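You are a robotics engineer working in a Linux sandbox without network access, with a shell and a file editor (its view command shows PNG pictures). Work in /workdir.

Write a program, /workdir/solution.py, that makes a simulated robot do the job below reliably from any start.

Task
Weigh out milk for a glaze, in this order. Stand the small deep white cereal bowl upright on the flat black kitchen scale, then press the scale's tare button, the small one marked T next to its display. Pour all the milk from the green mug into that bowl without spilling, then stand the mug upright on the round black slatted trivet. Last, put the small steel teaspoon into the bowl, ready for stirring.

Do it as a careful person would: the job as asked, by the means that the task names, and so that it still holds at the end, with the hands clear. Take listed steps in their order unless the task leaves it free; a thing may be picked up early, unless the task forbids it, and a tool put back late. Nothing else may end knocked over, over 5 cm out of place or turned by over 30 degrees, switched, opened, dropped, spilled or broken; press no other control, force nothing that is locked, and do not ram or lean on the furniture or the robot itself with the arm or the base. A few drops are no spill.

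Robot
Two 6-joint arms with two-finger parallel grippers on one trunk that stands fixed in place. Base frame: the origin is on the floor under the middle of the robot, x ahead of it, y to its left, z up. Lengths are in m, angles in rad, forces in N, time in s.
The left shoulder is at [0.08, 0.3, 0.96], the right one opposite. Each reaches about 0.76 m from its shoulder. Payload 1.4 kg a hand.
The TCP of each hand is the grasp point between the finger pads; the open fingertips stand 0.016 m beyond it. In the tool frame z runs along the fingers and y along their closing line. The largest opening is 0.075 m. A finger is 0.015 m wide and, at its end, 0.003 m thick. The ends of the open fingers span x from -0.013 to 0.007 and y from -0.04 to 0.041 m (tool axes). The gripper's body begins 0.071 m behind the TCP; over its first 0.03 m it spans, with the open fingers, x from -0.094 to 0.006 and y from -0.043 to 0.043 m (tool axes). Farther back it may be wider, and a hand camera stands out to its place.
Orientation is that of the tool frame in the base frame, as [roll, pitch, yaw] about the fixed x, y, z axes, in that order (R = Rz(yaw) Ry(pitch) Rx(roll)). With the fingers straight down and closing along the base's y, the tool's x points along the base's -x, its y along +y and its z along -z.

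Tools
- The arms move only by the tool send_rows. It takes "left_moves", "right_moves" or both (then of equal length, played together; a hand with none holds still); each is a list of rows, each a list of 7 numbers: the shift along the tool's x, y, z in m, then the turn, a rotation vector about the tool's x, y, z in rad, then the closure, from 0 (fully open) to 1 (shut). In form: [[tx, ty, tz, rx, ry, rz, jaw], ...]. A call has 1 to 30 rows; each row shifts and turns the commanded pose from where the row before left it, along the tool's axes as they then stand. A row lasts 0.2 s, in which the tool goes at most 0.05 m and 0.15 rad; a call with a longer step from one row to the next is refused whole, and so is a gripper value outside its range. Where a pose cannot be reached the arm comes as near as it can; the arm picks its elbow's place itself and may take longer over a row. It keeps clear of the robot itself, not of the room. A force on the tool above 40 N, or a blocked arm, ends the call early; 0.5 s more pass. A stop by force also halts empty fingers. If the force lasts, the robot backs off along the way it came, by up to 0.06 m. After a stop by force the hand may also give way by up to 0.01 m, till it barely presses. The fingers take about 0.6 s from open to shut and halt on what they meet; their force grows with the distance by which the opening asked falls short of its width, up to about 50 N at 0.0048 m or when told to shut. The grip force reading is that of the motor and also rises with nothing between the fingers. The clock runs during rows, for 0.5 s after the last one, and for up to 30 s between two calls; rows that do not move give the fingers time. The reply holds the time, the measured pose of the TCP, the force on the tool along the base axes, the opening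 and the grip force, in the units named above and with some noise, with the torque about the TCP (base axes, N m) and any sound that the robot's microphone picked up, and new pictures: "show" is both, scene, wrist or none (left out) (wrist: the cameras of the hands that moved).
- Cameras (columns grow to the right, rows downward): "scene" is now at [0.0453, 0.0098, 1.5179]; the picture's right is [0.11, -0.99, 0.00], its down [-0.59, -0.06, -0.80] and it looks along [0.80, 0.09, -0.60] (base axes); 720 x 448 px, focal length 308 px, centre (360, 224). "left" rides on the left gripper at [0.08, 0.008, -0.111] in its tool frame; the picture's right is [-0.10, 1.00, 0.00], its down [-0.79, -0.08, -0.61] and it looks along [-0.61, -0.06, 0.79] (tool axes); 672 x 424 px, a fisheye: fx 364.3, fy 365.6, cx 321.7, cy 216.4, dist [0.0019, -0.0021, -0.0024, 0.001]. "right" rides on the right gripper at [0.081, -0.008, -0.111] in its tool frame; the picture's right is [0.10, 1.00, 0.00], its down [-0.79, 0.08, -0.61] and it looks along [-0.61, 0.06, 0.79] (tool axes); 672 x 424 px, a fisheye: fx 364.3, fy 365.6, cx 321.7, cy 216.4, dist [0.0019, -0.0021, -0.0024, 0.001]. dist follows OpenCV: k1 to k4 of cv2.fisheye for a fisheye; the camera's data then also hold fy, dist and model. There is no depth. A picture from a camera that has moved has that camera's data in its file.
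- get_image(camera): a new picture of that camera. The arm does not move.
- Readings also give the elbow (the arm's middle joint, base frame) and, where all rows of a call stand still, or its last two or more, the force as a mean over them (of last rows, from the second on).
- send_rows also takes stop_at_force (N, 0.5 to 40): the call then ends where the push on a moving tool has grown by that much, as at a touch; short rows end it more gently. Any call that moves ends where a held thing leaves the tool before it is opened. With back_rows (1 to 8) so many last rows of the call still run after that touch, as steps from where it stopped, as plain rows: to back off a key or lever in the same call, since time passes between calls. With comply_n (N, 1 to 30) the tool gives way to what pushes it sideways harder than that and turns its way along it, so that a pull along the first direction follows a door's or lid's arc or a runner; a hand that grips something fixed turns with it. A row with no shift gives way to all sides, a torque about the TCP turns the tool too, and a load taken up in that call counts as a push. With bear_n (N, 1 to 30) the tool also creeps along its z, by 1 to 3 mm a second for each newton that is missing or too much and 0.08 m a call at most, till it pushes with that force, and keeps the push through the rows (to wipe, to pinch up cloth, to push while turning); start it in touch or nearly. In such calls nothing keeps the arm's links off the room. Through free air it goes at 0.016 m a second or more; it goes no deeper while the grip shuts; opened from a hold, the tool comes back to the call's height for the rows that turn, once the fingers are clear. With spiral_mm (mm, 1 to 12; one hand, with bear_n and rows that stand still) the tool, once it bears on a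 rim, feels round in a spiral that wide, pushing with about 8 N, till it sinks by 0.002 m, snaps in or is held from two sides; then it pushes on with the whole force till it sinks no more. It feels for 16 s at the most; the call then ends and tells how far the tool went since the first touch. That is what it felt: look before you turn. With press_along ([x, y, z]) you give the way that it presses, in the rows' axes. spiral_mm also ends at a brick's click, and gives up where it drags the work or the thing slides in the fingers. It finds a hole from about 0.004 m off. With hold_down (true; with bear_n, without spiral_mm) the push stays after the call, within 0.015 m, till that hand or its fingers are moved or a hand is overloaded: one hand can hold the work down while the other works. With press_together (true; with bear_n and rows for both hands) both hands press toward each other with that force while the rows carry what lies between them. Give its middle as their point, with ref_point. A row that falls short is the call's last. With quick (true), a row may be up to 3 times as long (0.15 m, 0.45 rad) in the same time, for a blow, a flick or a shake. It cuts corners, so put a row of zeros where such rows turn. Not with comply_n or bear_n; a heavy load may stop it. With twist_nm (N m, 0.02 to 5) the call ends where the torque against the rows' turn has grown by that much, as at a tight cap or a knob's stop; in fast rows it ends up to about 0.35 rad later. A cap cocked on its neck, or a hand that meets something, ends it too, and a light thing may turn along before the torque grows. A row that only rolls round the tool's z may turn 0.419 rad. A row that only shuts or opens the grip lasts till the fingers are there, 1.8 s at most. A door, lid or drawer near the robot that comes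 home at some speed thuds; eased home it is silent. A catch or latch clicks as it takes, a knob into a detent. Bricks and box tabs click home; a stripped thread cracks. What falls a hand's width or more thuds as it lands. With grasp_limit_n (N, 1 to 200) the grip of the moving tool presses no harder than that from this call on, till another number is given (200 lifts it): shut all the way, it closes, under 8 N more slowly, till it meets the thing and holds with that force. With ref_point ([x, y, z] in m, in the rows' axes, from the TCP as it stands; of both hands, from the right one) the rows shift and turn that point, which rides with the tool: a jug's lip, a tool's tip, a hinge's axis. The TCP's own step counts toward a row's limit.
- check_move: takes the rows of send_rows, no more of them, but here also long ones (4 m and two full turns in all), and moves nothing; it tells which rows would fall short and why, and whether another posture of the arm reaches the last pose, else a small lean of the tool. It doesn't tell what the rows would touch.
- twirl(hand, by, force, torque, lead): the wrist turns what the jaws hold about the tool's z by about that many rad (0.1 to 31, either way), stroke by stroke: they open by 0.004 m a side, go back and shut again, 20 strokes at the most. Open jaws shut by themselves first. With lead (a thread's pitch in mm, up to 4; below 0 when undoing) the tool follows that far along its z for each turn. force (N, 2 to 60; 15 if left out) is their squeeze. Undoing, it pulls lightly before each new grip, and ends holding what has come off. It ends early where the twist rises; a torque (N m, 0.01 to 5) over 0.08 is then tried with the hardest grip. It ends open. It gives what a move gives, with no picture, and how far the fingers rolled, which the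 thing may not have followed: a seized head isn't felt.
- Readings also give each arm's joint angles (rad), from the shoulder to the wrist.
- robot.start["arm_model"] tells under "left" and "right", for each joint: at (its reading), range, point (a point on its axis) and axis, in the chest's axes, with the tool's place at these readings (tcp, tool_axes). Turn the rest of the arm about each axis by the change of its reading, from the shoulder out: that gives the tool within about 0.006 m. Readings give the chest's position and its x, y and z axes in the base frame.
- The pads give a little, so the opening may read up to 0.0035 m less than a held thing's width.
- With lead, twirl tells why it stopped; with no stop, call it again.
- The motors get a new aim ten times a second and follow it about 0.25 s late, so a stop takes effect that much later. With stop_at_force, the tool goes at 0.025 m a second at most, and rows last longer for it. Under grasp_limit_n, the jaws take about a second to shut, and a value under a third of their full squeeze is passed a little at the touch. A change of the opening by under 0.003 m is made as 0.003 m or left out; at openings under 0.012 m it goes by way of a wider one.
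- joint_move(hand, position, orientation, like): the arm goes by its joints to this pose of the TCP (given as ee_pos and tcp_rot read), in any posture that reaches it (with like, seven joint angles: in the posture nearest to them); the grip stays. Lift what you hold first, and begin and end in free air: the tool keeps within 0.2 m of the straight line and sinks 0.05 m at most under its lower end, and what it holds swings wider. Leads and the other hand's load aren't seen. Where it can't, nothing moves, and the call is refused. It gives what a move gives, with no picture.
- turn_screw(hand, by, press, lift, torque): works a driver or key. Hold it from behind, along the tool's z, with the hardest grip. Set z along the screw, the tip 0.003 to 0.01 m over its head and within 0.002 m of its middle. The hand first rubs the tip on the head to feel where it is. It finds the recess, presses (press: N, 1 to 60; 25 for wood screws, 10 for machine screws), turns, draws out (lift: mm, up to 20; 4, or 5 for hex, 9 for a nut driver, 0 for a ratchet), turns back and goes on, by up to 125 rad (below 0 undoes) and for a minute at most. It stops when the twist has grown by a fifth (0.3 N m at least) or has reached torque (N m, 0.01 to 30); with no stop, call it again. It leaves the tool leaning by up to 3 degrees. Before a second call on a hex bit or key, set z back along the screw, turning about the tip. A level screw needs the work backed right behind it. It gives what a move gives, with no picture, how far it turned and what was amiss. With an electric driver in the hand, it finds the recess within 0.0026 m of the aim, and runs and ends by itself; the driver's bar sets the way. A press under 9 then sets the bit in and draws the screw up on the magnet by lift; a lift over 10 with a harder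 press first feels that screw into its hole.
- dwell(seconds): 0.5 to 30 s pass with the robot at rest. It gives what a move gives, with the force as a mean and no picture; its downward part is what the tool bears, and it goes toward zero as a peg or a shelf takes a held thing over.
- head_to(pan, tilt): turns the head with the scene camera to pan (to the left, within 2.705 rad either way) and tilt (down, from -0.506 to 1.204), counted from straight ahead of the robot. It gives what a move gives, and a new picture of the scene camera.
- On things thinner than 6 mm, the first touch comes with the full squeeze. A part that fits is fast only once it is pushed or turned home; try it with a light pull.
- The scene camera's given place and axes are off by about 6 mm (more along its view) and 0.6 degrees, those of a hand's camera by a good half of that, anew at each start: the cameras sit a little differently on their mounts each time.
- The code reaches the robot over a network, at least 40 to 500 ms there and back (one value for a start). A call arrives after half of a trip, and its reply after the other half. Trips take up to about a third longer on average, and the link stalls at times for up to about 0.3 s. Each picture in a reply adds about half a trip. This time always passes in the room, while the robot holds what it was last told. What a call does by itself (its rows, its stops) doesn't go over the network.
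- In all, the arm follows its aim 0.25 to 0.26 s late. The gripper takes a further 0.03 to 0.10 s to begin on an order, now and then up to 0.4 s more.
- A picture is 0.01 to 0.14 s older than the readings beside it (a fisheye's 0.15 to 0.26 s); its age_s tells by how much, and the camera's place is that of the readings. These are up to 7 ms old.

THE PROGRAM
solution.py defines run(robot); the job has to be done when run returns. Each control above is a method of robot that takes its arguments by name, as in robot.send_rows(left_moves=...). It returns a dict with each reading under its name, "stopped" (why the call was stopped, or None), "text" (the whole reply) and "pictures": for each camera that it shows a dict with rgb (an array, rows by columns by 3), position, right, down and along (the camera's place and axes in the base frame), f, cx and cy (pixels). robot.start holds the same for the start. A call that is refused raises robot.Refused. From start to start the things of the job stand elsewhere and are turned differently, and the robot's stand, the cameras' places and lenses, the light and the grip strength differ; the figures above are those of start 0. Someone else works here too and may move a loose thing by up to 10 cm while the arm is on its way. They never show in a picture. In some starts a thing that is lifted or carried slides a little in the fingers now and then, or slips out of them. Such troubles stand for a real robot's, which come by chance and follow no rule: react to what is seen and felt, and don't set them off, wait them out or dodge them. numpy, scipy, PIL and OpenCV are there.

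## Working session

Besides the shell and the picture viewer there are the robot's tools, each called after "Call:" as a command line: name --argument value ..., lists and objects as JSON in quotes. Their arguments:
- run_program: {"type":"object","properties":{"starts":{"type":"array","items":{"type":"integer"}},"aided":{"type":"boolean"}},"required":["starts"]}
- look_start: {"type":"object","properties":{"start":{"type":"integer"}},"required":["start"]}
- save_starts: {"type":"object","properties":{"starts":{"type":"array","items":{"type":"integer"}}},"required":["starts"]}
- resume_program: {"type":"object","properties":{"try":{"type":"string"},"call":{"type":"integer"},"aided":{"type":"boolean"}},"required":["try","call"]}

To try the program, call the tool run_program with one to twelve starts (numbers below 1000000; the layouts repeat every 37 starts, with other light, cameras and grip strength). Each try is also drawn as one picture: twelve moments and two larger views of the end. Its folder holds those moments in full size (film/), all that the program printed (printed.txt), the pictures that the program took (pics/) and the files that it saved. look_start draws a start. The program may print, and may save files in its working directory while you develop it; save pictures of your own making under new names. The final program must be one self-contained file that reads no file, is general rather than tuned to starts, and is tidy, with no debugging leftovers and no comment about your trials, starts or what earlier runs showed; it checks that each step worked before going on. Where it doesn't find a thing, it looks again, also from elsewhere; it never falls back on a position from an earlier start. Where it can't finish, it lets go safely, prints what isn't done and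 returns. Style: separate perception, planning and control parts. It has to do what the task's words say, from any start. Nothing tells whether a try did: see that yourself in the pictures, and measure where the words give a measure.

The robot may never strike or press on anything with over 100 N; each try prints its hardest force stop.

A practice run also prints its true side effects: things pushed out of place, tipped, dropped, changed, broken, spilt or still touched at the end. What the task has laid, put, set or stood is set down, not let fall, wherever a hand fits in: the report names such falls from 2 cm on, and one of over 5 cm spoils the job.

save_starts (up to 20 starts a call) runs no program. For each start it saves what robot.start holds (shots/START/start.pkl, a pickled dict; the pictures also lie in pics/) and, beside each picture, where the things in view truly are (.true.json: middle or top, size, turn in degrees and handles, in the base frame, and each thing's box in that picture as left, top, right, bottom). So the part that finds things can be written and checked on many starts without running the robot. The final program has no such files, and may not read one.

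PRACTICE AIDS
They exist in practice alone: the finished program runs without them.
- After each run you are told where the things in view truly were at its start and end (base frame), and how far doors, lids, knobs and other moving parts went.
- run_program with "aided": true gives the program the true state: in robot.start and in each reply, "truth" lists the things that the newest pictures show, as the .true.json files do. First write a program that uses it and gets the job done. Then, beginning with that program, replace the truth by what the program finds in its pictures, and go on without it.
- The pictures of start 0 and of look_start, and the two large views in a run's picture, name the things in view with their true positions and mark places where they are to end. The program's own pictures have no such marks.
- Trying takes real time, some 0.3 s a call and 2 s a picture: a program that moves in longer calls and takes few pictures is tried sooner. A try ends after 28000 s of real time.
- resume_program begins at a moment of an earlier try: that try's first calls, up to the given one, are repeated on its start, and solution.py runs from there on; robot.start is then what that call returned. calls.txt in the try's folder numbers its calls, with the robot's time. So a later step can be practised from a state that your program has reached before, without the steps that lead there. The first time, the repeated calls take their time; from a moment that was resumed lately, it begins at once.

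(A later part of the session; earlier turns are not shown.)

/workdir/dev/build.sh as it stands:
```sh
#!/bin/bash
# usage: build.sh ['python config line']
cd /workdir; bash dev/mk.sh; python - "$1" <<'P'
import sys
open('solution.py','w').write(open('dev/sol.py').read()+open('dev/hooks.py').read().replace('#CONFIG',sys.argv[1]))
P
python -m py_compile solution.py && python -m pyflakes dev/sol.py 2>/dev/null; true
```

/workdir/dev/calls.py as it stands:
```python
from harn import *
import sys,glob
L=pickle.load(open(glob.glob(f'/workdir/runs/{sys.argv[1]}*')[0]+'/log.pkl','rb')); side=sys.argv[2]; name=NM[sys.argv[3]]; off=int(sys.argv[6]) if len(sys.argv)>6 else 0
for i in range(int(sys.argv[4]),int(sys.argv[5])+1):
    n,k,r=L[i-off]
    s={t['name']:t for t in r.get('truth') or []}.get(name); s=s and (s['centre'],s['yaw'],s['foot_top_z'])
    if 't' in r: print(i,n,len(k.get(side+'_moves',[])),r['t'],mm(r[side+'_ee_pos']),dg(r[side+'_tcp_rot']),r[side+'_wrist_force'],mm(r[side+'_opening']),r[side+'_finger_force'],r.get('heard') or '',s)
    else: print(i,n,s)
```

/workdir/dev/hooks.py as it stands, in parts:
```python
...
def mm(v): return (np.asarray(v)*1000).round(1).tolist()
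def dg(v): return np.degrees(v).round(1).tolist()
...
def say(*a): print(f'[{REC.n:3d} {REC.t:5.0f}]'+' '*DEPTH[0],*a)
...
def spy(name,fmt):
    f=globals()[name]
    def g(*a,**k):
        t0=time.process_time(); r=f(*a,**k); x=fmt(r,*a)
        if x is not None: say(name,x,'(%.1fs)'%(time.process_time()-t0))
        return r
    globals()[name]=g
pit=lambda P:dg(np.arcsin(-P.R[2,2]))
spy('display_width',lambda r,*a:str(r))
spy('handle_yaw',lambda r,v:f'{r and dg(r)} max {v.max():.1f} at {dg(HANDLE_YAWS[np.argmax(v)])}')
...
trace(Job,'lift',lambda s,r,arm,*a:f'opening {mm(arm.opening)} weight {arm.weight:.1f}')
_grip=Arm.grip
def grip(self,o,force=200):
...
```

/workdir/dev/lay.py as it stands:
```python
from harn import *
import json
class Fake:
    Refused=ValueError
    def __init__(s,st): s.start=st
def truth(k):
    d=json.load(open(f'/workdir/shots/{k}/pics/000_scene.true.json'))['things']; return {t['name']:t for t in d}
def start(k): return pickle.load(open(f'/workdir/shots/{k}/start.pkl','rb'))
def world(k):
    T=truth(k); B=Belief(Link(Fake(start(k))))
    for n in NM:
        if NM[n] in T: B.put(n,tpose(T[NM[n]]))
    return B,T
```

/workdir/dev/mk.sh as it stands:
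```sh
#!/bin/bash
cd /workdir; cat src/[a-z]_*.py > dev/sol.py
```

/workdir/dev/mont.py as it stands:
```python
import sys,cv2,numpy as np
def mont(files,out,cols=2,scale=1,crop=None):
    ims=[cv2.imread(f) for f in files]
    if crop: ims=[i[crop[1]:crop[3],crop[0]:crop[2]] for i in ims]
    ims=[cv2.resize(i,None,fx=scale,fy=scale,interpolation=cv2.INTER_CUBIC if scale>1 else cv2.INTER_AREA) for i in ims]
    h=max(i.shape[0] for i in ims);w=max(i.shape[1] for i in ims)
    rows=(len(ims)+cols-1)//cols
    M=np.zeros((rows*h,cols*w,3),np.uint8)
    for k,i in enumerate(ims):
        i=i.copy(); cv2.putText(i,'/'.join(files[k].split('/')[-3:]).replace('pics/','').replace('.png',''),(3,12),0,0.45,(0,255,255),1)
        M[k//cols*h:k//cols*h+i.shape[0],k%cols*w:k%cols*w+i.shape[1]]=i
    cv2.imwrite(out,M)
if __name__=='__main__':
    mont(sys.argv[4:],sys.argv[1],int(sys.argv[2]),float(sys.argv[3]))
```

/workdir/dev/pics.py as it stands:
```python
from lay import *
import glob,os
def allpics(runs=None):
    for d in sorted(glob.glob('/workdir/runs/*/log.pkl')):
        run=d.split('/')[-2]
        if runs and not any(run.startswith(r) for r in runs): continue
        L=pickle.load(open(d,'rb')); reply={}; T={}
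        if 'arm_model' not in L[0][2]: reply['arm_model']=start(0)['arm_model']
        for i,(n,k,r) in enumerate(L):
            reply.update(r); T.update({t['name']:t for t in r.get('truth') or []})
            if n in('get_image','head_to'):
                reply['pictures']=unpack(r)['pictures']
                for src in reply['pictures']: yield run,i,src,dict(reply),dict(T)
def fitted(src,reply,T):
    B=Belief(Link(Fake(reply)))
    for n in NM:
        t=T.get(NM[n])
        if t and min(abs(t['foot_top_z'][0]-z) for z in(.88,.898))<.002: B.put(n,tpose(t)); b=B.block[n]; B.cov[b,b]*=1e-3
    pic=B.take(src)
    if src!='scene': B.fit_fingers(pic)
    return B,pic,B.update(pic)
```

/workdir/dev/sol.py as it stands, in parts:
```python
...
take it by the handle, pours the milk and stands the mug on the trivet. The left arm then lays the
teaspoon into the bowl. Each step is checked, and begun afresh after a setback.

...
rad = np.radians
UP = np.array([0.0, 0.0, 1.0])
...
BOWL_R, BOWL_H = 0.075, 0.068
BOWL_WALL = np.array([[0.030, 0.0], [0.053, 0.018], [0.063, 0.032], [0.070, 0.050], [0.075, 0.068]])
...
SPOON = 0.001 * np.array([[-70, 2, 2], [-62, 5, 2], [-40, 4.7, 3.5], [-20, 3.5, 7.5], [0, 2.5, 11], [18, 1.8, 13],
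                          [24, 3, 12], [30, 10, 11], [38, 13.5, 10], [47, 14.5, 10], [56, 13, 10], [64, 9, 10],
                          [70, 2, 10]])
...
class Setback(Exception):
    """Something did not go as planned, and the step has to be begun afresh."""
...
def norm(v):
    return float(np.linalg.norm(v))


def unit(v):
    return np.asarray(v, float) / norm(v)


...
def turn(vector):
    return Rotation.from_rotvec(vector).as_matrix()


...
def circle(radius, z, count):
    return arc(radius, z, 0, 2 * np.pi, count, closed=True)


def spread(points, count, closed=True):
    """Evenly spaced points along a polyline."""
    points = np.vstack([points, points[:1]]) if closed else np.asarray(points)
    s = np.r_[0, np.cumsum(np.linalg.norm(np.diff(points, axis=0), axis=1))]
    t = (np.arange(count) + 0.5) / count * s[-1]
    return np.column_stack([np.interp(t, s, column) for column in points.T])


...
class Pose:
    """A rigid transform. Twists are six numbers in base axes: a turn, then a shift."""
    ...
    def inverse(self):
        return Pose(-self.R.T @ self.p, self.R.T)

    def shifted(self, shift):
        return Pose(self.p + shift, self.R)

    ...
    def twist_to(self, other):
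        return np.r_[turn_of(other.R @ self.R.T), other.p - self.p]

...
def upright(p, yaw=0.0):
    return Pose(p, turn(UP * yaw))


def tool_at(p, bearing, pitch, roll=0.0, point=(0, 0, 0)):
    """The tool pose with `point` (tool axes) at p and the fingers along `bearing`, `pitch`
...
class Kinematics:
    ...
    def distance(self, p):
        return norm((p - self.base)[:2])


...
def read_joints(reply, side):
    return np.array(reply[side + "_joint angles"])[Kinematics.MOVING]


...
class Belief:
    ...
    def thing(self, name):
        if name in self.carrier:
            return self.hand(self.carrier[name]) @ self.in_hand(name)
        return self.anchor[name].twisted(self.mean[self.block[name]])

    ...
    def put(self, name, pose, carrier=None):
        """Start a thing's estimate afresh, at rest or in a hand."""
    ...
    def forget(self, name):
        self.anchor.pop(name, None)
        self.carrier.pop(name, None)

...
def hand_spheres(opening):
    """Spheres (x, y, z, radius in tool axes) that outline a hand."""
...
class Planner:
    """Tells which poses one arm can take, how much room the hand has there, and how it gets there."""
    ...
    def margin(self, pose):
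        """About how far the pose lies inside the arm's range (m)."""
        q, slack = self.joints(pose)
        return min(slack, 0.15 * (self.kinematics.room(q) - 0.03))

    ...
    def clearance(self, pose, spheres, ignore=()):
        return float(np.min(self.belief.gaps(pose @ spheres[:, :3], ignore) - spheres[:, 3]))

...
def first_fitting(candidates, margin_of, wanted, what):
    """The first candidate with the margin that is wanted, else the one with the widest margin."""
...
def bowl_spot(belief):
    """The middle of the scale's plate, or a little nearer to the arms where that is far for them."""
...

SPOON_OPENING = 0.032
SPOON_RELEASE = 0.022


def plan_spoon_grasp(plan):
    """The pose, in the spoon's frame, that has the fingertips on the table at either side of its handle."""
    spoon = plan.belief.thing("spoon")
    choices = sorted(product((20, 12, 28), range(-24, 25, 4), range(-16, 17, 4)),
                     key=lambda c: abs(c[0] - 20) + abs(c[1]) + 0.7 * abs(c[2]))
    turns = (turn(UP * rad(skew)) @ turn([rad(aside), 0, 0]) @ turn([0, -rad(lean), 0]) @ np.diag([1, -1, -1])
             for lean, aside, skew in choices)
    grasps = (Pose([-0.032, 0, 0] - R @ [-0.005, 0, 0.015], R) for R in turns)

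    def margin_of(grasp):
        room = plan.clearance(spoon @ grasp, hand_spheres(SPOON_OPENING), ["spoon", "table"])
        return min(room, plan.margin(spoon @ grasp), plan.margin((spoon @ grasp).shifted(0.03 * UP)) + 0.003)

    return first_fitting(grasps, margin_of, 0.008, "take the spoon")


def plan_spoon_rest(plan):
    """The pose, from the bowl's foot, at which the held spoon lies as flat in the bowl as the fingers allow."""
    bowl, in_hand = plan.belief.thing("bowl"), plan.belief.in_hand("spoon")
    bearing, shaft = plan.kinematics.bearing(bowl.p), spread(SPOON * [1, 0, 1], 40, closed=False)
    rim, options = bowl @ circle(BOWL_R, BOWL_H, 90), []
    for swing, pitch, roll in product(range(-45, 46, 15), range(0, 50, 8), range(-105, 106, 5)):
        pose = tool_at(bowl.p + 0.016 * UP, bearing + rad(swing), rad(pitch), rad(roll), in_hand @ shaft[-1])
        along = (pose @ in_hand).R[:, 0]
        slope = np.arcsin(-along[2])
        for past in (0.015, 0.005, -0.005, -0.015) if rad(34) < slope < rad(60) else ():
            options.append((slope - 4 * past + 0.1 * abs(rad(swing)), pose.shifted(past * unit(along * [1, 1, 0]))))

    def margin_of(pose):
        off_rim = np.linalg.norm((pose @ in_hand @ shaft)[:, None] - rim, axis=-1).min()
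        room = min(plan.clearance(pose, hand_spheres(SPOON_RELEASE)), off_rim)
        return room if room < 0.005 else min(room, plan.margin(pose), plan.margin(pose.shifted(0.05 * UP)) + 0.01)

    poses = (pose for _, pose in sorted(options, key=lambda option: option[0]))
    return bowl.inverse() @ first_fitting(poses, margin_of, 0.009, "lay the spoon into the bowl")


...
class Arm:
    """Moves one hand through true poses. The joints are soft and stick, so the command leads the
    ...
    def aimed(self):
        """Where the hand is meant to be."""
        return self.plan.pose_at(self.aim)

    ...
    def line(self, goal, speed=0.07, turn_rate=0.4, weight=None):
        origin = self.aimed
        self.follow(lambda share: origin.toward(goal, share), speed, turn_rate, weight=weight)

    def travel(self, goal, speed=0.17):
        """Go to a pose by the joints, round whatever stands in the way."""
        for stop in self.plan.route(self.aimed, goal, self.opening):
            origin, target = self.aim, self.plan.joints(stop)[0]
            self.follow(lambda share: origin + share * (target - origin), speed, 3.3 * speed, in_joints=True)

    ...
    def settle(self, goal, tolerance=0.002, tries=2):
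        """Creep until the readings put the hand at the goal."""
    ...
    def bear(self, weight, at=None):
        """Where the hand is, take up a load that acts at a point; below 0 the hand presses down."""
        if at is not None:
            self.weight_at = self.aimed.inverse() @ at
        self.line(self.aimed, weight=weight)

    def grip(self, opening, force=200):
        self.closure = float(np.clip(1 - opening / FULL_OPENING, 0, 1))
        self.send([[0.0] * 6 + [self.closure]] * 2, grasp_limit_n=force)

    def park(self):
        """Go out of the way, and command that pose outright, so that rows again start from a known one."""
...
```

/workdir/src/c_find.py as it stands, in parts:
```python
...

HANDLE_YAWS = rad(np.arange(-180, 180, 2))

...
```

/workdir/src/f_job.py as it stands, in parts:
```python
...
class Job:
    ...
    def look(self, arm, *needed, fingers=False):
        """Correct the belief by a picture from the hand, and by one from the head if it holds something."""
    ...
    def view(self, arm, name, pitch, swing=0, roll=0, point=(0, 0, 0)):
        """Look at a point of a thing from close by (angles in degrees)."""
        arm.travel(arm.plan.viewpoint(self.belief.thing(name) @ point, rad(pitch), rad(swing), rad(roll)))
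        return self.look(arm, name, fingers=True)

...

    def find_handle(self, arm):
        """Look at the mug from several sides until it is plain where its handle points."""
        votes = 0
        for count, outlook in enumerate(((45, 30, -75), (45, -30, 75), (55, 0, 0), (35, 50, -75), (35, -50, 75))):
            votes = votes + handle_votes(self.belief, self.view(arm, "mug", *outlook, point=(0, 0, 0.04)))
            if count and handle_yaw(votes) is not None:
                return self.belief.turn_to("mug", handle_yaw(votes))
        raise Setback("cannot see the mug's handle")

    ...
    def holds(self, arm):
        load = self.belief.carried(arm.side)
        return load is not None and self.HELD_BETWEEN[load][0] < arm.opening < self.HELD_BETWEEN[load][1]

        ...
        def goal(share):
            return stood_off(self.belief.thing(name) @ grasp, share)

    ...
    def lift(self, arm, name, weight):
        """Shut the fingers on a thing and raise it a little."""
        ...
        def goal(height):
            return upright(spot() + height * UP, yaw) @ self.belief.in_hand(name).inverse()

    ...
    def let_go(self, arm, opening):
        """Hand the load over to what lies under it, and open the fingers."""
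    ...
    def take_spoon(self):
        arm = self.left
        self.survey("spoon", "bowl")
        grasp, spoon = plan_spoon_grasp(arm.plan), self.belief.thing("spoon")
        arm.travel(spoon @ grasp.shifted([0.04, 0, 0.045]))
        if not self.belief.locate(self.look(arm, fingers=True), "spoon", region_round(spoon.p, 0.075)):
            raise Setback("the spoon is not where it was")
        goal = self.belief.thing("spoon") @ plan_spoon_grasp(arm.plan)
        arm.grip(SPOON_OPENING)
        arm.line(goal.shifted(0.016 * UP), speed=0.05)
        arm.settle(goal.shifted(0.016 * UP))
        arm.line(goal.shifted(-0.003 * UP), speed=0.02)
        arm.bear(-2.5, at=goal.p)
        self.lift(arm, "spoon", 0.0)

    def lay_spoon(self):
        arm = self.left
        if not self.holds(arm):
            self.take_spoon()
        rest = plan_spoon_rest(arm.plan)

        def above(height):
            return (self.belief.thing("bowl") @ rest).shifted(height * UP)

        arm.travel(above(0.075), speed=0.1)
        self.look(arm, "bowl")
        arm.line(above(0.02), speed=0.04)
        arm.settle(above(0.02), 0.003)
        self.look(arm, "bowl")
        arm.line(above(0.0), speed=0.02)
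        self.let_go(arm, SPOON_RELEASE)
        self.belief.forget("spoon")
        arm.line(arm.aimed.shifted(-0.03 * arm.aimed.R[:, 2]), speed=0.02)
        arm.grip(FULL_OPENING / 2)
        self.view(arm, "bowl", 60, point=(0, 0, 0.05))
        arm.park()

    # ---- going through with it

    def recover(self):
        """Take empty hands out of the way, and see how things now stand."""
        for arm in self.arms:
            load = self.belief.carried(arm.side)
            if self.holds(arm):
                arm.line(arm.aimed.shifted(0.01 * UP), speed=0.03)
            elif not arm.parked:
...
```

```bash
cd /workdir; python - <<'E'
p='src/d_plan.py'; s=open(p).read()
a=s.index('SPOON_OPENING = ')
s=s[:a]+'''SPOON_OPENING = 0.032
SPOON_RELEASE = 0.024
SPOON_HELD_AT = -0.016


def plan_spoon_grasp(plan):
    """The pose, in the spoon's frame, that has the shut fingertips on the table under its arched handle."""
    spoon = plan.belief.thing("spoon")
    choices = sorted(product((20, 12, 28), range(-32, 33, 4), range(-24, 25, 4)),
                     key=lambda c: abs(c[0] - 20) + abs(c[1]) + 0.7 * abs(c[2]))
    turns = (turn(UP * rad(skew)) @ turn([rad(aside), 0, 0]) @ turn([0, -rad(lean), 0]) @ np.diag([1, -1, -1])
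             for lean, aside, skew in choices)
    grasps = (Pose([SPOON_HELD_AT, 0, 0.009] - R @ [-0.002, 0, 0.006], R) for R in turns)

    def margin_of(grasp):
        room = plan.clearance(spoon @ grasp, hand_spheres(SPOON_OPENING), ["spoon", "table"])
        return min(room, plan.margin(spoon @ grasp), plan.margin((spoon @ grasp).shifted(0.02 * UP)) + 0.003)

    return first_fitting(grasps, margin_of, 0.006, "take the spoon")


def plan_spoon_rest(plan):
    """The hand's pose, in the bowl's frame, at which the held spoon lies as flat in the bowl as the fingers allow."""
    bowl, in_hand = plan.belief.thing("bowl"), plan.belief.in_hand("spoon")
    bearing, shaft = plan.kinematics.bearing(bowl.p), spread(SPOON * [1, 0, 1], 40, closed=False)
    wall = bowl @ np.vstack([circle(radius - 0.002, z, 72) for radius, z in [*spread(BOWL_WALL[2:], 6, False), BOWL_WALL[-1]]])
    hand, options = hand_spheres(SPOON_RELEASE), []
    for swing, pitch, roll in product(range(-45, 46, 15), range(0, 56, 6), range(-105, 106, 5)):
        pose = tool_at(bowl.p + 0.016 * UP, bearing + rad(swing), rad(pitch), rad(roll), in_hand @ shaft[-1])
        along = (pose @ in_hand).R[:, 0]
        slope = np.arcsin(-along[2])
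        for past in (0.02, 0.01, 0.0, -0.01) if rad(32) < slope < rad(60) else ():
            options.append((slope - 4 * past + 0.1 * abs(rad(swing)), pose.shifted(past * unit(along * [1, 1, 0]))))

    def off_wall(points):
        return np.linalg.norm(points[:, None] - wall, axis=-1).min(1) - 0.002

    def margin_of(pose):
        room = min(plan.margin(pose), plan.margin(pose.shifted(0.05 * UP)) + 0.01)
        for stage in (pose, pose.shifted(-0.015 * pose.R[:, 2])) if room > 0 else ():
            room = min(room, np.min(off_wall(stage @ hand[:, :3]) - hand[:, 3]), plan.clearance(stage, hand, ["bowl"]))
        return min(room, off_wall(pose @ in_hand @ shaft).min() + 0.003) if room > 0 else room

    poses = (pose for _, pose in sorted(options, key=lambda option: option[0]))
    return bowl.inverse() @ first_fitting(poses, margin_of, 0.008, "lay the spoon into the bowl")
'''
open(p,'w').write(s)
E
dev/build.sh; cd dev; cat > t_rest.py <<'E'
from lay import *
import sol,time
for k in range(37):
  o=[k]
  for at in (-.016,-.024):
    sol.SPOON_HELD_AT=at
    B,T=world(k); L=Planner('left',B); B.put('bowl',upright(bowl_spot(B))); B.put('mug',B.thing('trivet').shifted(.018*UP)); t0=time.time()
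    g=plan_spoon_grasp(L)
    if at==-.016: o+=['yaw %4.0f r %.2f aside %3.0f'%(T['teaspoon']['yaw'],L.kinematics.distance(B.thing('spoon').p),dg(np.arcsin(g.R[2,1])))]
    B.forget('spoon'); B.anchor['spoon']=g.inverse(); B.carrier['spoon']='left'
    r=B.thing('bowl')@plan_spoon_rest(L); s=B.thing('bowl').inverse()@r@g.inverse()
    sh=s@spread(SPOON*[1,0,1],60,False); off=np.hypot(np.hypot(sh[:,0],sh[:,1])-.073,sh[:,2]-.068).min()
    tip=s@[.07,0,.01]
    o+=['| pitch %.0f slope %.0f close %.0f rim %.0f past %.0f %.0fs'%(dg(np.arcsin(-r.R[2,2])),dg(np.arcsin(-s.R[2,0])),dg(np.arcsin(abs(r.R[2,1]))),off*1000,1000*tip[:2]@unit(s.R[:2,0]),time.time()-t0)]
  print(*o)
E
OMP_NUM_THREADS=1 python t_rest.py
```

```text
0 yaw   90 r 0.51 aside  16 | pitch 24 slope 48 close 40 rim 35 past 21 2s | pitch 36 slope 44 close 38 rim 25 past 21 1s
1 yaw   99 r 0.50 aside  12 | pitch 30 slope 47 close 42 rim 29 past 21 1s | pitch 36 slope 44 close 38 rim 22 past 21 2s
2 yaw   90 r 0.51 aside  16 | pitch 30 slope 46 close 45 rim 26 past 21 1s | pitch 30 slope 45 close 34 rim 28 past 21 1s
3 yaw  -69 r 0.48 aside   0 | pitch 42 slope 46 close 32 rim 28 past 21 2s | pitch 36 slope 44 close 38 rim 23 past 21 1s
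4 yaw -109 r 0.51 aside   0 | pitch 30 slope 48 close 42 rim 31 past 21 2s | pitch 30 slope 48 close 42 rim 31 past 21 2s
5 yaw  -77 r 0.50 aside   0 | pitch 36 slope 44 close 35 rim 25 past 21 1s | pitch 36 slope 44 close 38 rim 23 past 21 1s
6 yaw   95 r 0.50 aside  12 | pitch 36 slope 44 close 35 rim 25 past 21 1s | pitch 36 slope 44 close 38 rim 25 past 21 1s
7 yaw -115 r 0.46 aside -16 | pitch 36 slope 48 close 35 rim 29 past 21 2s | pitch 36 slope 44 close 31 rim 25 past 21 1s
8 yaw   90 r 0.46 aside   8 | pitch 24 slope 48 close 40 rim 34 past 21 2s | pitch 36 slope 44 close 38 rim 23 past 21 1s
9 yaw   90 r 0.49 aside   8 | pitch 36 slope 44 close 35 rim 25 past 21 1s | pitch 36 slope 44 close 38 rim 24 past 21 1s
10 yaw   90 r 0.45 aside   8 | pitch 42 slope 46 close 32 rim 28 past 21 2s | pitch 36 slope 44 close 38 rim 24 past 21 1s
11 yaw -108 r 0.45 aside  -8 | pitch 42 slope 43 close 32 rim 22 past 21 1s | pitch 36 slope 44 close 35 rim 25 past 21 1s
12 yaw  -68 r 0.49 aside   0 | pitch 24 slope 48 close 40 rim 33 past 21 2s | pitch 24 slope 48 close 40 rim 33 past 21 2s
13 yaw   77 r 0.49 aside   8 | pitch 24 slope 48 close 40 rim 34 past 21 2s | pitch 36 slope 44 close 38 rim 23 past 21 1s
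14 yaw   90 r 0.45 aside   4 | pitch 36 slope 44 close 35 rim 25 past 21 1s | pitch 36 slope 44 close 38 rim 24 past 21 1s
15 yaw   90 r 0.45 aside   4 | pitch 36 slope 44 close 35 rim 25 past 21 1s | pitch 36 slope 44 close 38 rim 24 past 21 1s
16 yaw  -72 r 0.45 aside   0 | pitch 24 slope 48 close 40 rim 33 past 21 2s | pitch 36 slope 44 close 38 rim 23 past 21 1s
17 yaw  -92 r 0.50 aside -16 | pitch 42 slope 46 close 32 rim 26 past 21 2s | pitch 42 slope 43 close 35 rim 22 past 21 1s
18 yaw   76 r 0.52 aside  12 | pitch 36 slope 44 close 35 rim 25 past 21 1s | pitch 36 slope 44 close 35 rim 25 past 21 1s
19 yaw  -97 r 0.47 aside   0 | pitch 36 slope 48 close 35 rim 31 past 21 2s | pitch 36 slope 44 close 38 rim 23 past 21 1s
20 yaw  -98 r 0.45 aside   0 | pitch 36 slope 48 close 35 rim 31 past 21 2s | pitch 36 slope 44 close 38 rim 23 past 21 1s
21 yaw   89 r 0.49 aside   8 | pitch 36 slope 44 close 35 rim 25 past 21 1s | pitch 36 slope 44 close 38 rim 24 past 21 1s
22 yaw   90 r 0.47 aside   8 | pitch 36 slope 44 close 31 rim 25 past 21 1s | pitch 36 slope 44 close 35 rim 25 past 21 1s
23 yaw   94 r 0.48 aside  16 | pitch 36 slope 44 close 31 rim 25 past 21 1s | pitch 36 slope 44 close 31 rim 25 past 21 1s
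24 yaw  -75 r 0.48 aside   0 | pitch 30 slope 48 close 42 rim 31 past 21 2s | pitch 30 slope 48 close 42 rim 31 past 21 2s
25 yaw  -82 r 0.49 aside   0 | pitch 36 slope 48 close 35 rim 31 past 21 2s | pitch 36 slope 44 close 38 rim 23 past 21 1s
26 yaw   90 r 0.46 aside   8 | pitch 36 slope 48 close 35 rim 31 past 21 2s | pitch 36 slope 44 close 35 rim 25 past 21 1s
27 yaw   90 r 0.45 aside   4 | pitch 36 slope 44 close 35 rim 25 past 21 1s | pitch 36 slope 44 close 38 rim 24 past 21 1s
28 yaw   93 r 0.52 aside  16 | pitch 30 slope 45 close 30 rim 28 past 21 1s | pitch 30 slope 45 close 34 rim 28 past 21 1s
29 yaw   90 r 0.51 aside  16 | pitch 36 slope 48 close 35 rim 32 past 21 2s | pitch 36 slope 44 close 31 rim 25 past 21 1s
30 yaw   86 r 0.44 aside   0 | pitch 36 slope 44 close 35 rim 25 past 21 1s | pitch 36 slope 44 close 35 rim 25 past 21 1s
31 yaw   90 r 0.45 aside   4 | pitch 42 slope 43 close 32 rim 22 past 21 1s | pitch 36 slope 44 close 38 rim 24 past 21 1s
32 yaw  -87 r 0.50 aside   0 | pitch 24 slope 48 close 40 rim 33 past 21 2s | pitch 36 slope 44 close 38 rim 23 past 21 1s
33 yaw   90 r 0.51 aside  12 | pitch 36 slope 44 close 31 rim 25 past 21 1s | pitch 36 slope 44 close 35 rim 25 past 21 1s
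34 yaw   90 r 0.51 aside  16 | pitch 24 slope 48 close 40 rim 35 past 21 2s | pitch 30 slope 45 close 34 rim 27 past 21 1s
35 yaw  -69 r 0.45 aside   0 | pitch 36 slope 48 close 35 rim 31 past 21 2s | pitch 36 slope 44 close 38 rim 23 past 21 1s
36 yaw  -93 r 0.56 aside -12 | pitch 24 slope 49 close 36 rim 35 past 21 2s | pitch 24 slope 49 close 36 rim 35 past 21 2s
```

```bash
cd /workdir; python - <<'E'
p='src/d_plan.py'; s=open(p).read()
s=s.replace("SPOON_RELEASE = 0.024\nSPOON_HELD_AT = -0.016","SPOON_RELEASE = 0.02\nSPOON_HELD_AT = -0.018").replace("bowl.p + 0.016 * UP","bowl.p + 0.013 * UP")
open(p,'w').write(s)
p='src/f_job.py'; s=open(p).read()
a=s.index('        goal = self.belief.thing("spoon") @ plan_spoon_grasp'); b=s.index('        self.lift(arm, "spoon", 0.0)')
s=s[:a]+'''        goal = self.belief.thing("spoon") @ plan_spoon_grasp(arm.plan)

        def on_table(opening, height=0.0):
            return goal.shifted((abs(goal.R[2, 1]) * opening / 2 + height) * UP)

        arm.grip(SPOON_OPENING)
        arm.line(on_table(SPOON_OPENING, 0.014), speed=0.05)
        arm.settle(on_table(SPOON_OPENING, 0.014))
        arm.line(on_table(SPOON_OPENING, -0.003), speed=0.02)
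        arm.bear(-2.0, at=goal.p)
        for opening in (0.022, 0.014):
            arm.grip(opening)
            arm.line(on_table(opening - 0.006, -0.003), speed=0.02)
'''+s[b:]
open(p,'w').write(s)
E
dev/build.sh "Job.TRIES=2; RESUME='/workdir/runs/015_start7/ck_146_lay_spoon.pkl'"
```

```text
(no output)
```

Call:
resume_program --try "015_start7" --call 146 --aided true

```text
start 7: the program ran to its end; ended at 269 s after 33 calls; force stops 0; side effects: none; picture: runs/017_start7/film.png
truly, at the start (base frame, m): cereal bowl middle [0.685, 0.355, 0.914], turned 6.0 degrees; kitchen scale middle [0.68, 0.135, 0.889], turned -90.0 degrees; kitchen scale tare button middle [0.594, 0.08, 0.899], slid to -0.0 (shut 0.0, open 0.002); mug middle [0.641, -0.026, 0.927], turned -158.0 degrees; trivet middle [0.714, -0.228, 0.889], turned -180.0 degrees; teaspoon middle [0.523, 0.307, 0.887], turned -115.0 degrees
truly, at the end (base frame, m): cereal bowl middle [0.665, 0.125, 0.932], turned -17.0 degrees; kitchen scale middle [0.68, 0.135, 0.889], turned -90.0 degrees; kitchen scale tare button middle [0.594, 0.08, 0.899], slid to -0.0 (shut 0.0, open 0.002); mug middle [0.693, -0.228, 0.945], turned -177.0 degrees; trivet middle [0.714, -0.228, 0.889], turned -180.0 degrees; teaspoon middle [0.681, 0.157, 0.947], turned -129.0 degrees
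truly, parts that move: kitchen scale tare button slides from 0 (shut) to 2 (open) mm: -0 at the start, -0 to -0 on the way, -0 at the end; cutlery drawer slides from 0 (shut) to 400 (open) mm: 0 at the start, 0 to 0 on the way, 0 at the end
[146     0] ===== lay_spoon
[146     0] take_spoon
[146     0]  survey spoon bowl
[147   222]   scene {'scale': 0.7, 'trivet': 1.0, 'bowl': 0.95, 'mug': 0.54} | scale [-7.6, 5.6] 0.3 bowl [-6.5, 5.3] mug [-8.2, 9.0] -3.2 trivet [-11.3, 9.0] spoon [-104.1, 6.7] -5.5
[147   222]   locate spoon True [611.3, 314.5, 880.0] -106.5 0.20 | scale [-7.6, 5.6] 0.3 bowl [-6.5, 5.3] mug [-8.2, 9.0] -3.2 trivet [-11.3, 9.0] spoon [-8.7, 8.5] 1.5
[147   222]  plan_spoon_grasp pitch 62.0 (0.1s)
[149   226]  left {'scale': 0.97} hand [0.5, 1.0, 0.4] 0.1 | scale [-7.6, 5.6] 0.3 bowl [-6.4, 5.3] mug [-8.2, 9.0] -3.2 trivet [-11.3, 9.0] spoon [-8.7, 8.5] 1.5
[149   226]  locate spoon True [609.6, 310.5, 880.0] -106.5 0.26 | scale [-7.6, 5.6] 0.3 bowl [-6.4, 5.3] mug [-8.2, 9.0] -3.2 trivet [-11.3, 9.0] spoon [-10.4, 4.5] 1.5
[149   226]  plan_spoon_grasp pitch 56.1 (0.1s)
[158   239]  lift left spoon 0.0
[161   244]   -> opening 1.9 weight 0.0
[161   244] plan_spoon_rest pitch 42.0 slope 40.7 (0.7s)
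[165   251] left {'bowl': 1.0} hand [-1.4, -0.5, -2.7] 0.2 | scale [-7.3, 5.2] 0.2 bowl [-6.1, 4.9] mug [-8.0, 8.5] -3.2 trivet [-11.2, 8.5] spoon* [-3.9, 3.4, -3.9] tilt 44.9
[166   251] scene {'scale': 0.72, 'trivet': 1.0, 'bowl': 0.91, 'mug': 0.56} | scale [-7.3, 5.2] 0.2 bowl [-6.1, 4.8] mug [-8.1, 8.5] -3.2 trivet [-11.3, 8.5] spoon* [-3.9, 3.4, -3.9] tilt 44.9
[170   255] left {'bowl': 1.0} hand [1.8, -1.7, 1.6] 0.1 | scale [-7.2, 4.9] 0.2 bowl [-5.9, 4.6] mug [-8.0, 8.3] -3.2 trivet [-11.2, 8.3] spoon* [-5.3, 3.3, -3.6] tilt 44.3
[171   255] scene {'scale': 0.73, 'trivet': 1.0, 'bowl': 0.91, 'mug': 0.5} | scale [-7.2, 4.9] 0.2 bowl [-5.9, 4.5] mug [-8.0, 8.1] -3.2 trivet [-11.3, 8.3] spoon* [-5.3, 3.2, -3.6] tilt 44.3
[175   262] view left bowl 60
[177   265]  left {'scale': 1.0, 'trivet': 0.62, 'bowl': 0.98, 'mug': 0.68} hand [0.0, 0.1, 0.2] 0.2 | scale [-7.1, 4.9] 0.3 bowl [-5.9, 4.5] mug [-8.1, 8.1] -3.2 trivet [-11.0, 8.2]
[179   269] cpu 3
```

```bash
cd /workdir/runs/017_start7; python ../../dev/mont.py /tmp/o.png 3 0.75 ov_165.jpg ov_170.jpg ov_177.jpg ov_171.jpg $(ls film/* | tail -2); cd ../../dev;  python calls.py 017 left spoon 151 179 146 | cut -c1-190
```

```text
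151 send_rows 6 230.2 [619.5 324.4 912.7] [-149.   -16.6 -113.6] [-10.3, -3.9, -1.3] 31.5 0.1  ([0.62, 0.306, 0.887], -108.0, [0.877, 0.898])
152 send_rows 1 231.0 [621.1 325.  916.9] [-148.6  -16.2 -113.7] [-5.8, -2.0, -2.2] 31.5 0.1  ([0.62, 0.306, 0.887], -108.0, [0.877, 0.898])
153 send_rows 6 232.8 [620.4 324.1 909.2] [-147.8  -16.5 -114. ] [8.2, 3.7, 2.5] 31.5 0.0  ([0.62, 0.306, 0.887], -108.0, [0.877, 0.898])
154 send_rows 5 234.4 [620.4 324.6 908.3] [-147.8  -16.4 -114. ] [7.5, 3.2, 4.9] 31.5 0.1  ([0.62, 0.306, 0.887], -108.0, [0.877, 0.898])
155 send_rows 2 235.6 [619.5 325.5 905.8] [-148.   -16.4 -114.1] [3.7, 1.0, 3.1] 21.5 0.0  ([0.62, 0.306, 0.887], -108.0, [0.877, 0.898])
156 send_rows 2 236.6 [619.5 324.9 905.7] [-147.6  -16.7 -114.3] [11.4, 4.6, 5.5] 21.5 0.0  ([0.62, 0.306, 0.887], -108.0, [0.877, 0.898])
157 send_rows 2 237.7 [619.3 325.7 904.1] [-147.8  -16.6 -114.1] [6.4, 2.1, 4.5] 14.4 0.1  ([0.62, 0.306, 0.887], -108.0, [0.877, 0.898])
158 send_rows 2 238.7 [619.2 325.5 904. ] [-147.7  -16.5 -114.1] [6.4, 2.7, 4.1] 14.4 0.1  ([0.62, 0.306, 0.887], -108.0, [0.877, 0.898])
159 send_rows 2 239.9 [619.2 325.7 903.8] [-147.5  -16.5 -114.3] [-1.0, 0.7, 2.3] 1.9 51.4  ([0.618, 0.307, 0.89], -115.0, [0.871, 0.909])
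160 send_rows 5 241.5 [622.2 326.1 905. ] [-147.1  -16.1 -114.4] [-10.4, -2.8, -2.0] 1.9 51.8  ([0.621, 0.308, 0.89], -115.0, [0.872, 0.909])
161 send_rows 7 243.5 [618.7 326.2 926.9] [-148.2  -16.6 -114. ] [-4.9, -2.6, -0.6] 1.9 52.0  ([0.61, 0.306, 0.906], -115.0, [0.885, 0.926])
162 send_rows 6 246.1 [ 588.7  318.4 1008.4] [-147.5  -15.9 -114.1] [6.4, 1.5, 0.7] 1.9 52.0  ([0.585, 0.299, 0.99], -115.0, [0.972, 1.009])
163 send_rows 14 249.6 [ 636.9  168.2 1119. ] [-133.1   28.1 -129.6] [-6.8, 1.4, -2.9] 1.9 52.0  ([0.638, 0.162, 1.084], -128.0, [1.025, 1.142])
164 send_rows 4 250.9 [ 664.9  163.9 1061.5] [-135.2   27.1 -130.7] [1.3, 0.7, 1.8] 1.9 52.0  ([0.666, 0.158, 1.032], -129.0, [0.974, 1.09])
165 get_image ([0.666, 0.158, 1.032], -129.0, [0.974, 1.09])
166 get_image ([0.666, 0.158, 1.032], -129.0, [0.974, 1.09])
167 send_rows 8 253.5 [677.5 162.5 990.4] [-137.    26.2 -131.3] [5.3, -0.5, 0.0] 1.9 51.8  ([0.681, 0.156, 0.962], -130.0, [0.904, 1.019])
168 send_rows 1 254.4 [ 680.4  160.4 1013.4] [-134.3   26.8 -130.3] [-4.1, -0.1, -2.9] 1.9 51.9  ([0.685, 0.153, 0.985], -128.0, [0.927, 1.043])
169 send_rows 1 255.1 [ 678.4  161.5 1006.3] [-135.2   26.5 -130.6] [-1.6, 0.3, -2.1] 1.9 51.6  ([0.682, 0.154, 0.978], -129.0, [0.92, 1.035])
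170 get_image ([0.682, 0.154, 0.978], -129.0, [0.92, 1.035])
171 get_image ([0.682, 0.154, 0.978], -129.0, [0.92, 1.035])
172 send_rows 7 257.4 [677.3 163.6 985.2] [-135.2   26.7 -130.8] [8.2, -1.8, 0.4] 1.9 52.1  ([0.681, 0.154, 0.957], -130.0, [0.899, 1.014])
173 send_rows 2 258.6 [676.7 163.3 986.7] [-135.    26.8 -130.8] [7.7, -2.0, 1.2] 19.9 0.1  ([0.681, 0.157, 0.947], -129.0, [0.899, 0.995])
174 send_rows 9 261.0 [ 655.6  168.8 1005.6] [-135.1   26.9 -131. ] [7.7, -2.0, 1.2] 19.9 0.1  ([0.681, 0.157, 0.947], -129.0, [0.899, 0.995])
175 send_rows 2 262.2 [ 655.7  169.3 1005.7] [-135.    26.8 -130.9] [5.8, -1.0, 0.0] 37.8 0.1  ([0.681, 0.157, 0.947], -129.0, [0.899, 0.995])
176 send_rows 10 264.8 [ 570.2  150.1 1052.3] [180.   48.1 163.6] [4.0, -0.8, 1.3] 37.8 0.0  ([0.681, 0.157, 0.947], -129.0, [0.899, 0.995])
177 get_image ([0.681, 0.157, 0.947], -129.0, [0.899, 0.995])
178 send_rows 13 268.1 [ 311.7  400.6 1064.7] [ 179.7   30.4 -163.6] [2.2, -0.4, 1.5] 37.8 0.0  ([0.681, 0.157, 0.947], -129.0, [0.899, 0.995])
179 joint_move 0 268.9 [ 311.8  401.1 1064.4] [ 179.6   30.4 -163.5] [-2.3, -0.9, -0.7] 37.8 0.0  ([0.681, 0.157, 0.947], -129.0, [0.899, 0.995])
```

View /tmp/o.png

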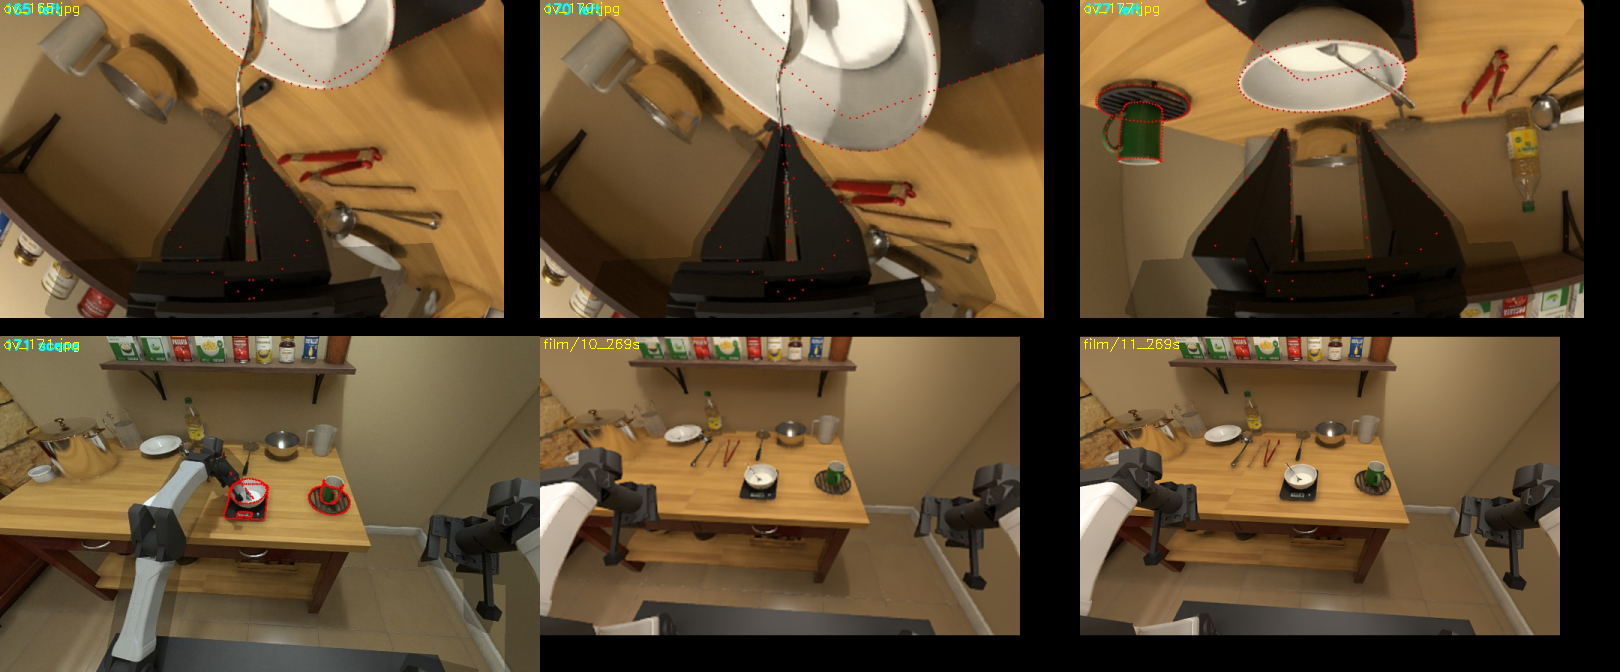

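```bash
cd /workdir; python - <<'E'
p='src/c_find.py'; s=open(p).read()
s=s.replace('''HANDLE_YAWS = ''','''def steel_in_bowl(belief, picture):
    """The share of the white bowl's mouth through which something thin and dark shows."""
    steps = np.arange(-0.062, 0.0621, 0.001)
    grid = np.stack(np.meshgrid(steps, steps, [BOWL_H]), axis=-1)[:, :, 0]
    values, seen = picture.values("bright", belief.thing("bowl") @ grid)
    inside = seen & (np.hypot(grid[..., 0], grid[..., 1]) < 0.058)
    strokes = cv2.morphologyEx(np.where(inside, values, values.min()), cv2.MORPH_BLACKHAT, np.ones((25, 25), np.uint8))
    return float(np.sum(inside & (strokes > 0.15)) / max(inside.sum(), 1))


HANDLE_YAWS = ''',1)
open(p,'w').write(s)
E
dev/build.sh; cd dev; cat > t_in.py <<'E'
from pics import *
import sys
for run,i,src,reply,T in allpics(sys.argv[1:]):
    if 'cereal bowl' not in T: continue
    B,pic,s=fitted(src,reply,T)
    if (s.get('bowl') or 0)>.7:
        t=T.get('teaspoon'); inb=t and norm(np.array(t['centre'][:2])-T['cereal bowl']['centre'][:2])<.06 and t['centre'][2]<.955
        print(run[:3],i,src[0],'IN' if inb else '','%.3f'%steel_in_bowl(B,pic),end=' | ')
E
OMP_NUM_THREADS=1 python t_in.py 015 017
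```

```text
015 5 s  0.000 | 015 7 l  0.000 | 015 10 l  0.000 | 015 14 l  0.006 | 015 18 l  0.000 | 015 40 s  0.000 | 015 42 l  0.000 | 015 45 l  0.001 | 015 47 l  0.000 | 015 54 l  0.000 | 015 58 s  0.000 | 015 60 r  0.000 | 015 84 s  0.000 | 015 88 s  0.000 | 015 92 s  0.000 | 015 111 r  0.000 | 015 112 s  0.000 | 015 120 l  0.000 | 015 124 s  0.000 | 015 128 s  0.000 | 015 137 s  0.000 | 015 138 s  0.000 | 015 146 s  0.000 | 015 147 s  0.000 | 015 148 s  0.000 | 015 149 s  0.000 | 015 164 s  0.000 | 015 165 s  0.000 | 015 166 s  0.000 | 015 167 s  0.000 | 015 180 s  0.000 | 017 1 s  0.000 | 017 19 l  0.114 | 017 20 s  0.014 | 017 24 l  0.053 | 017 25 s  0.001 | 017 31 l IN 0.030 | 
```

```bash
cd /workdir; python - <<'E'
p='src/f_job.py'; s=open(p).read()
a=s.index('    def lay_spoon'); b=s.index('    # ---- going through with it')
s=s[:a]+'''    def lay_spoon(self):
        arm = self.left
        if not self.holds(arm):
            if "spoon" in self.taken_from and self.spoon_lies_in_bowl():
                return
            self.take_spoon()
        rest = plan_spoon_rest(arm.plan)

        def above(height):
            return (self.belief.thing("bowl") @ rest).shifted(height * UP)

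        arm.travel(above(0.075), speed=0.1)
        self.look(arm, "bowl")
        arm.line(above(0.028), speed=0.04)
        arm.settle(above(0.028), 0.003)
        self.look(arm, "bowl")
        arm.line(above(0.0), speed=0.02)
        self.let_go(arm, SPOON_RELEASE)
        self.belief.forget("spoon")
        arm.line(arm.aimed.shifted(-0.04 * arm.aimed.R[:, 2]), speed=0.02)
        if not self.spoon_lies_in_bowl():
            raise Setback("the spoon does not lie in the bowl")

'''+s[b:]
s=s.replace('''    def find_handle(self''','''    def spoon_lies_in_bowl(self):
        arm = self.left
        shows = any(steel_in_bowl(self.belief, self.view(arm, "bowl", *outlook, point=(0, 0, 0.05))) > 0.008
                    for outlook in ((50, -20, 70), (50, 20, -70)))
        arm.park()
        return shows

    def find_handle(self''')
open(p,'w').write(s)
p='dev/hooks.py'; s=open(p).read()
s=s.replace("spy('display_width'","spy('steel_in_bowl',lambda r,*a:str(r))\nspy('display_width'")
s=s.replace("_grip=Arm.grip","""_follow=Arm.follow
def follow(self,*a,**k):
    _follow(self,*a,**k); e=self.aimed.twist_to(self.pose)
    if norm(e[3:])>.008: say('lag',self.side,mm(e[3:]),dg(read_joints(self.link.reply,self.side)-self.aim),'lead',dg(self.lead+self.bias))
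Arm.follow=follow
_grip=Arm.grip""")
open(p,'w').write(s)
E
dev/build.sh "Job.TRIES=4"
```

```text
(no output)
```

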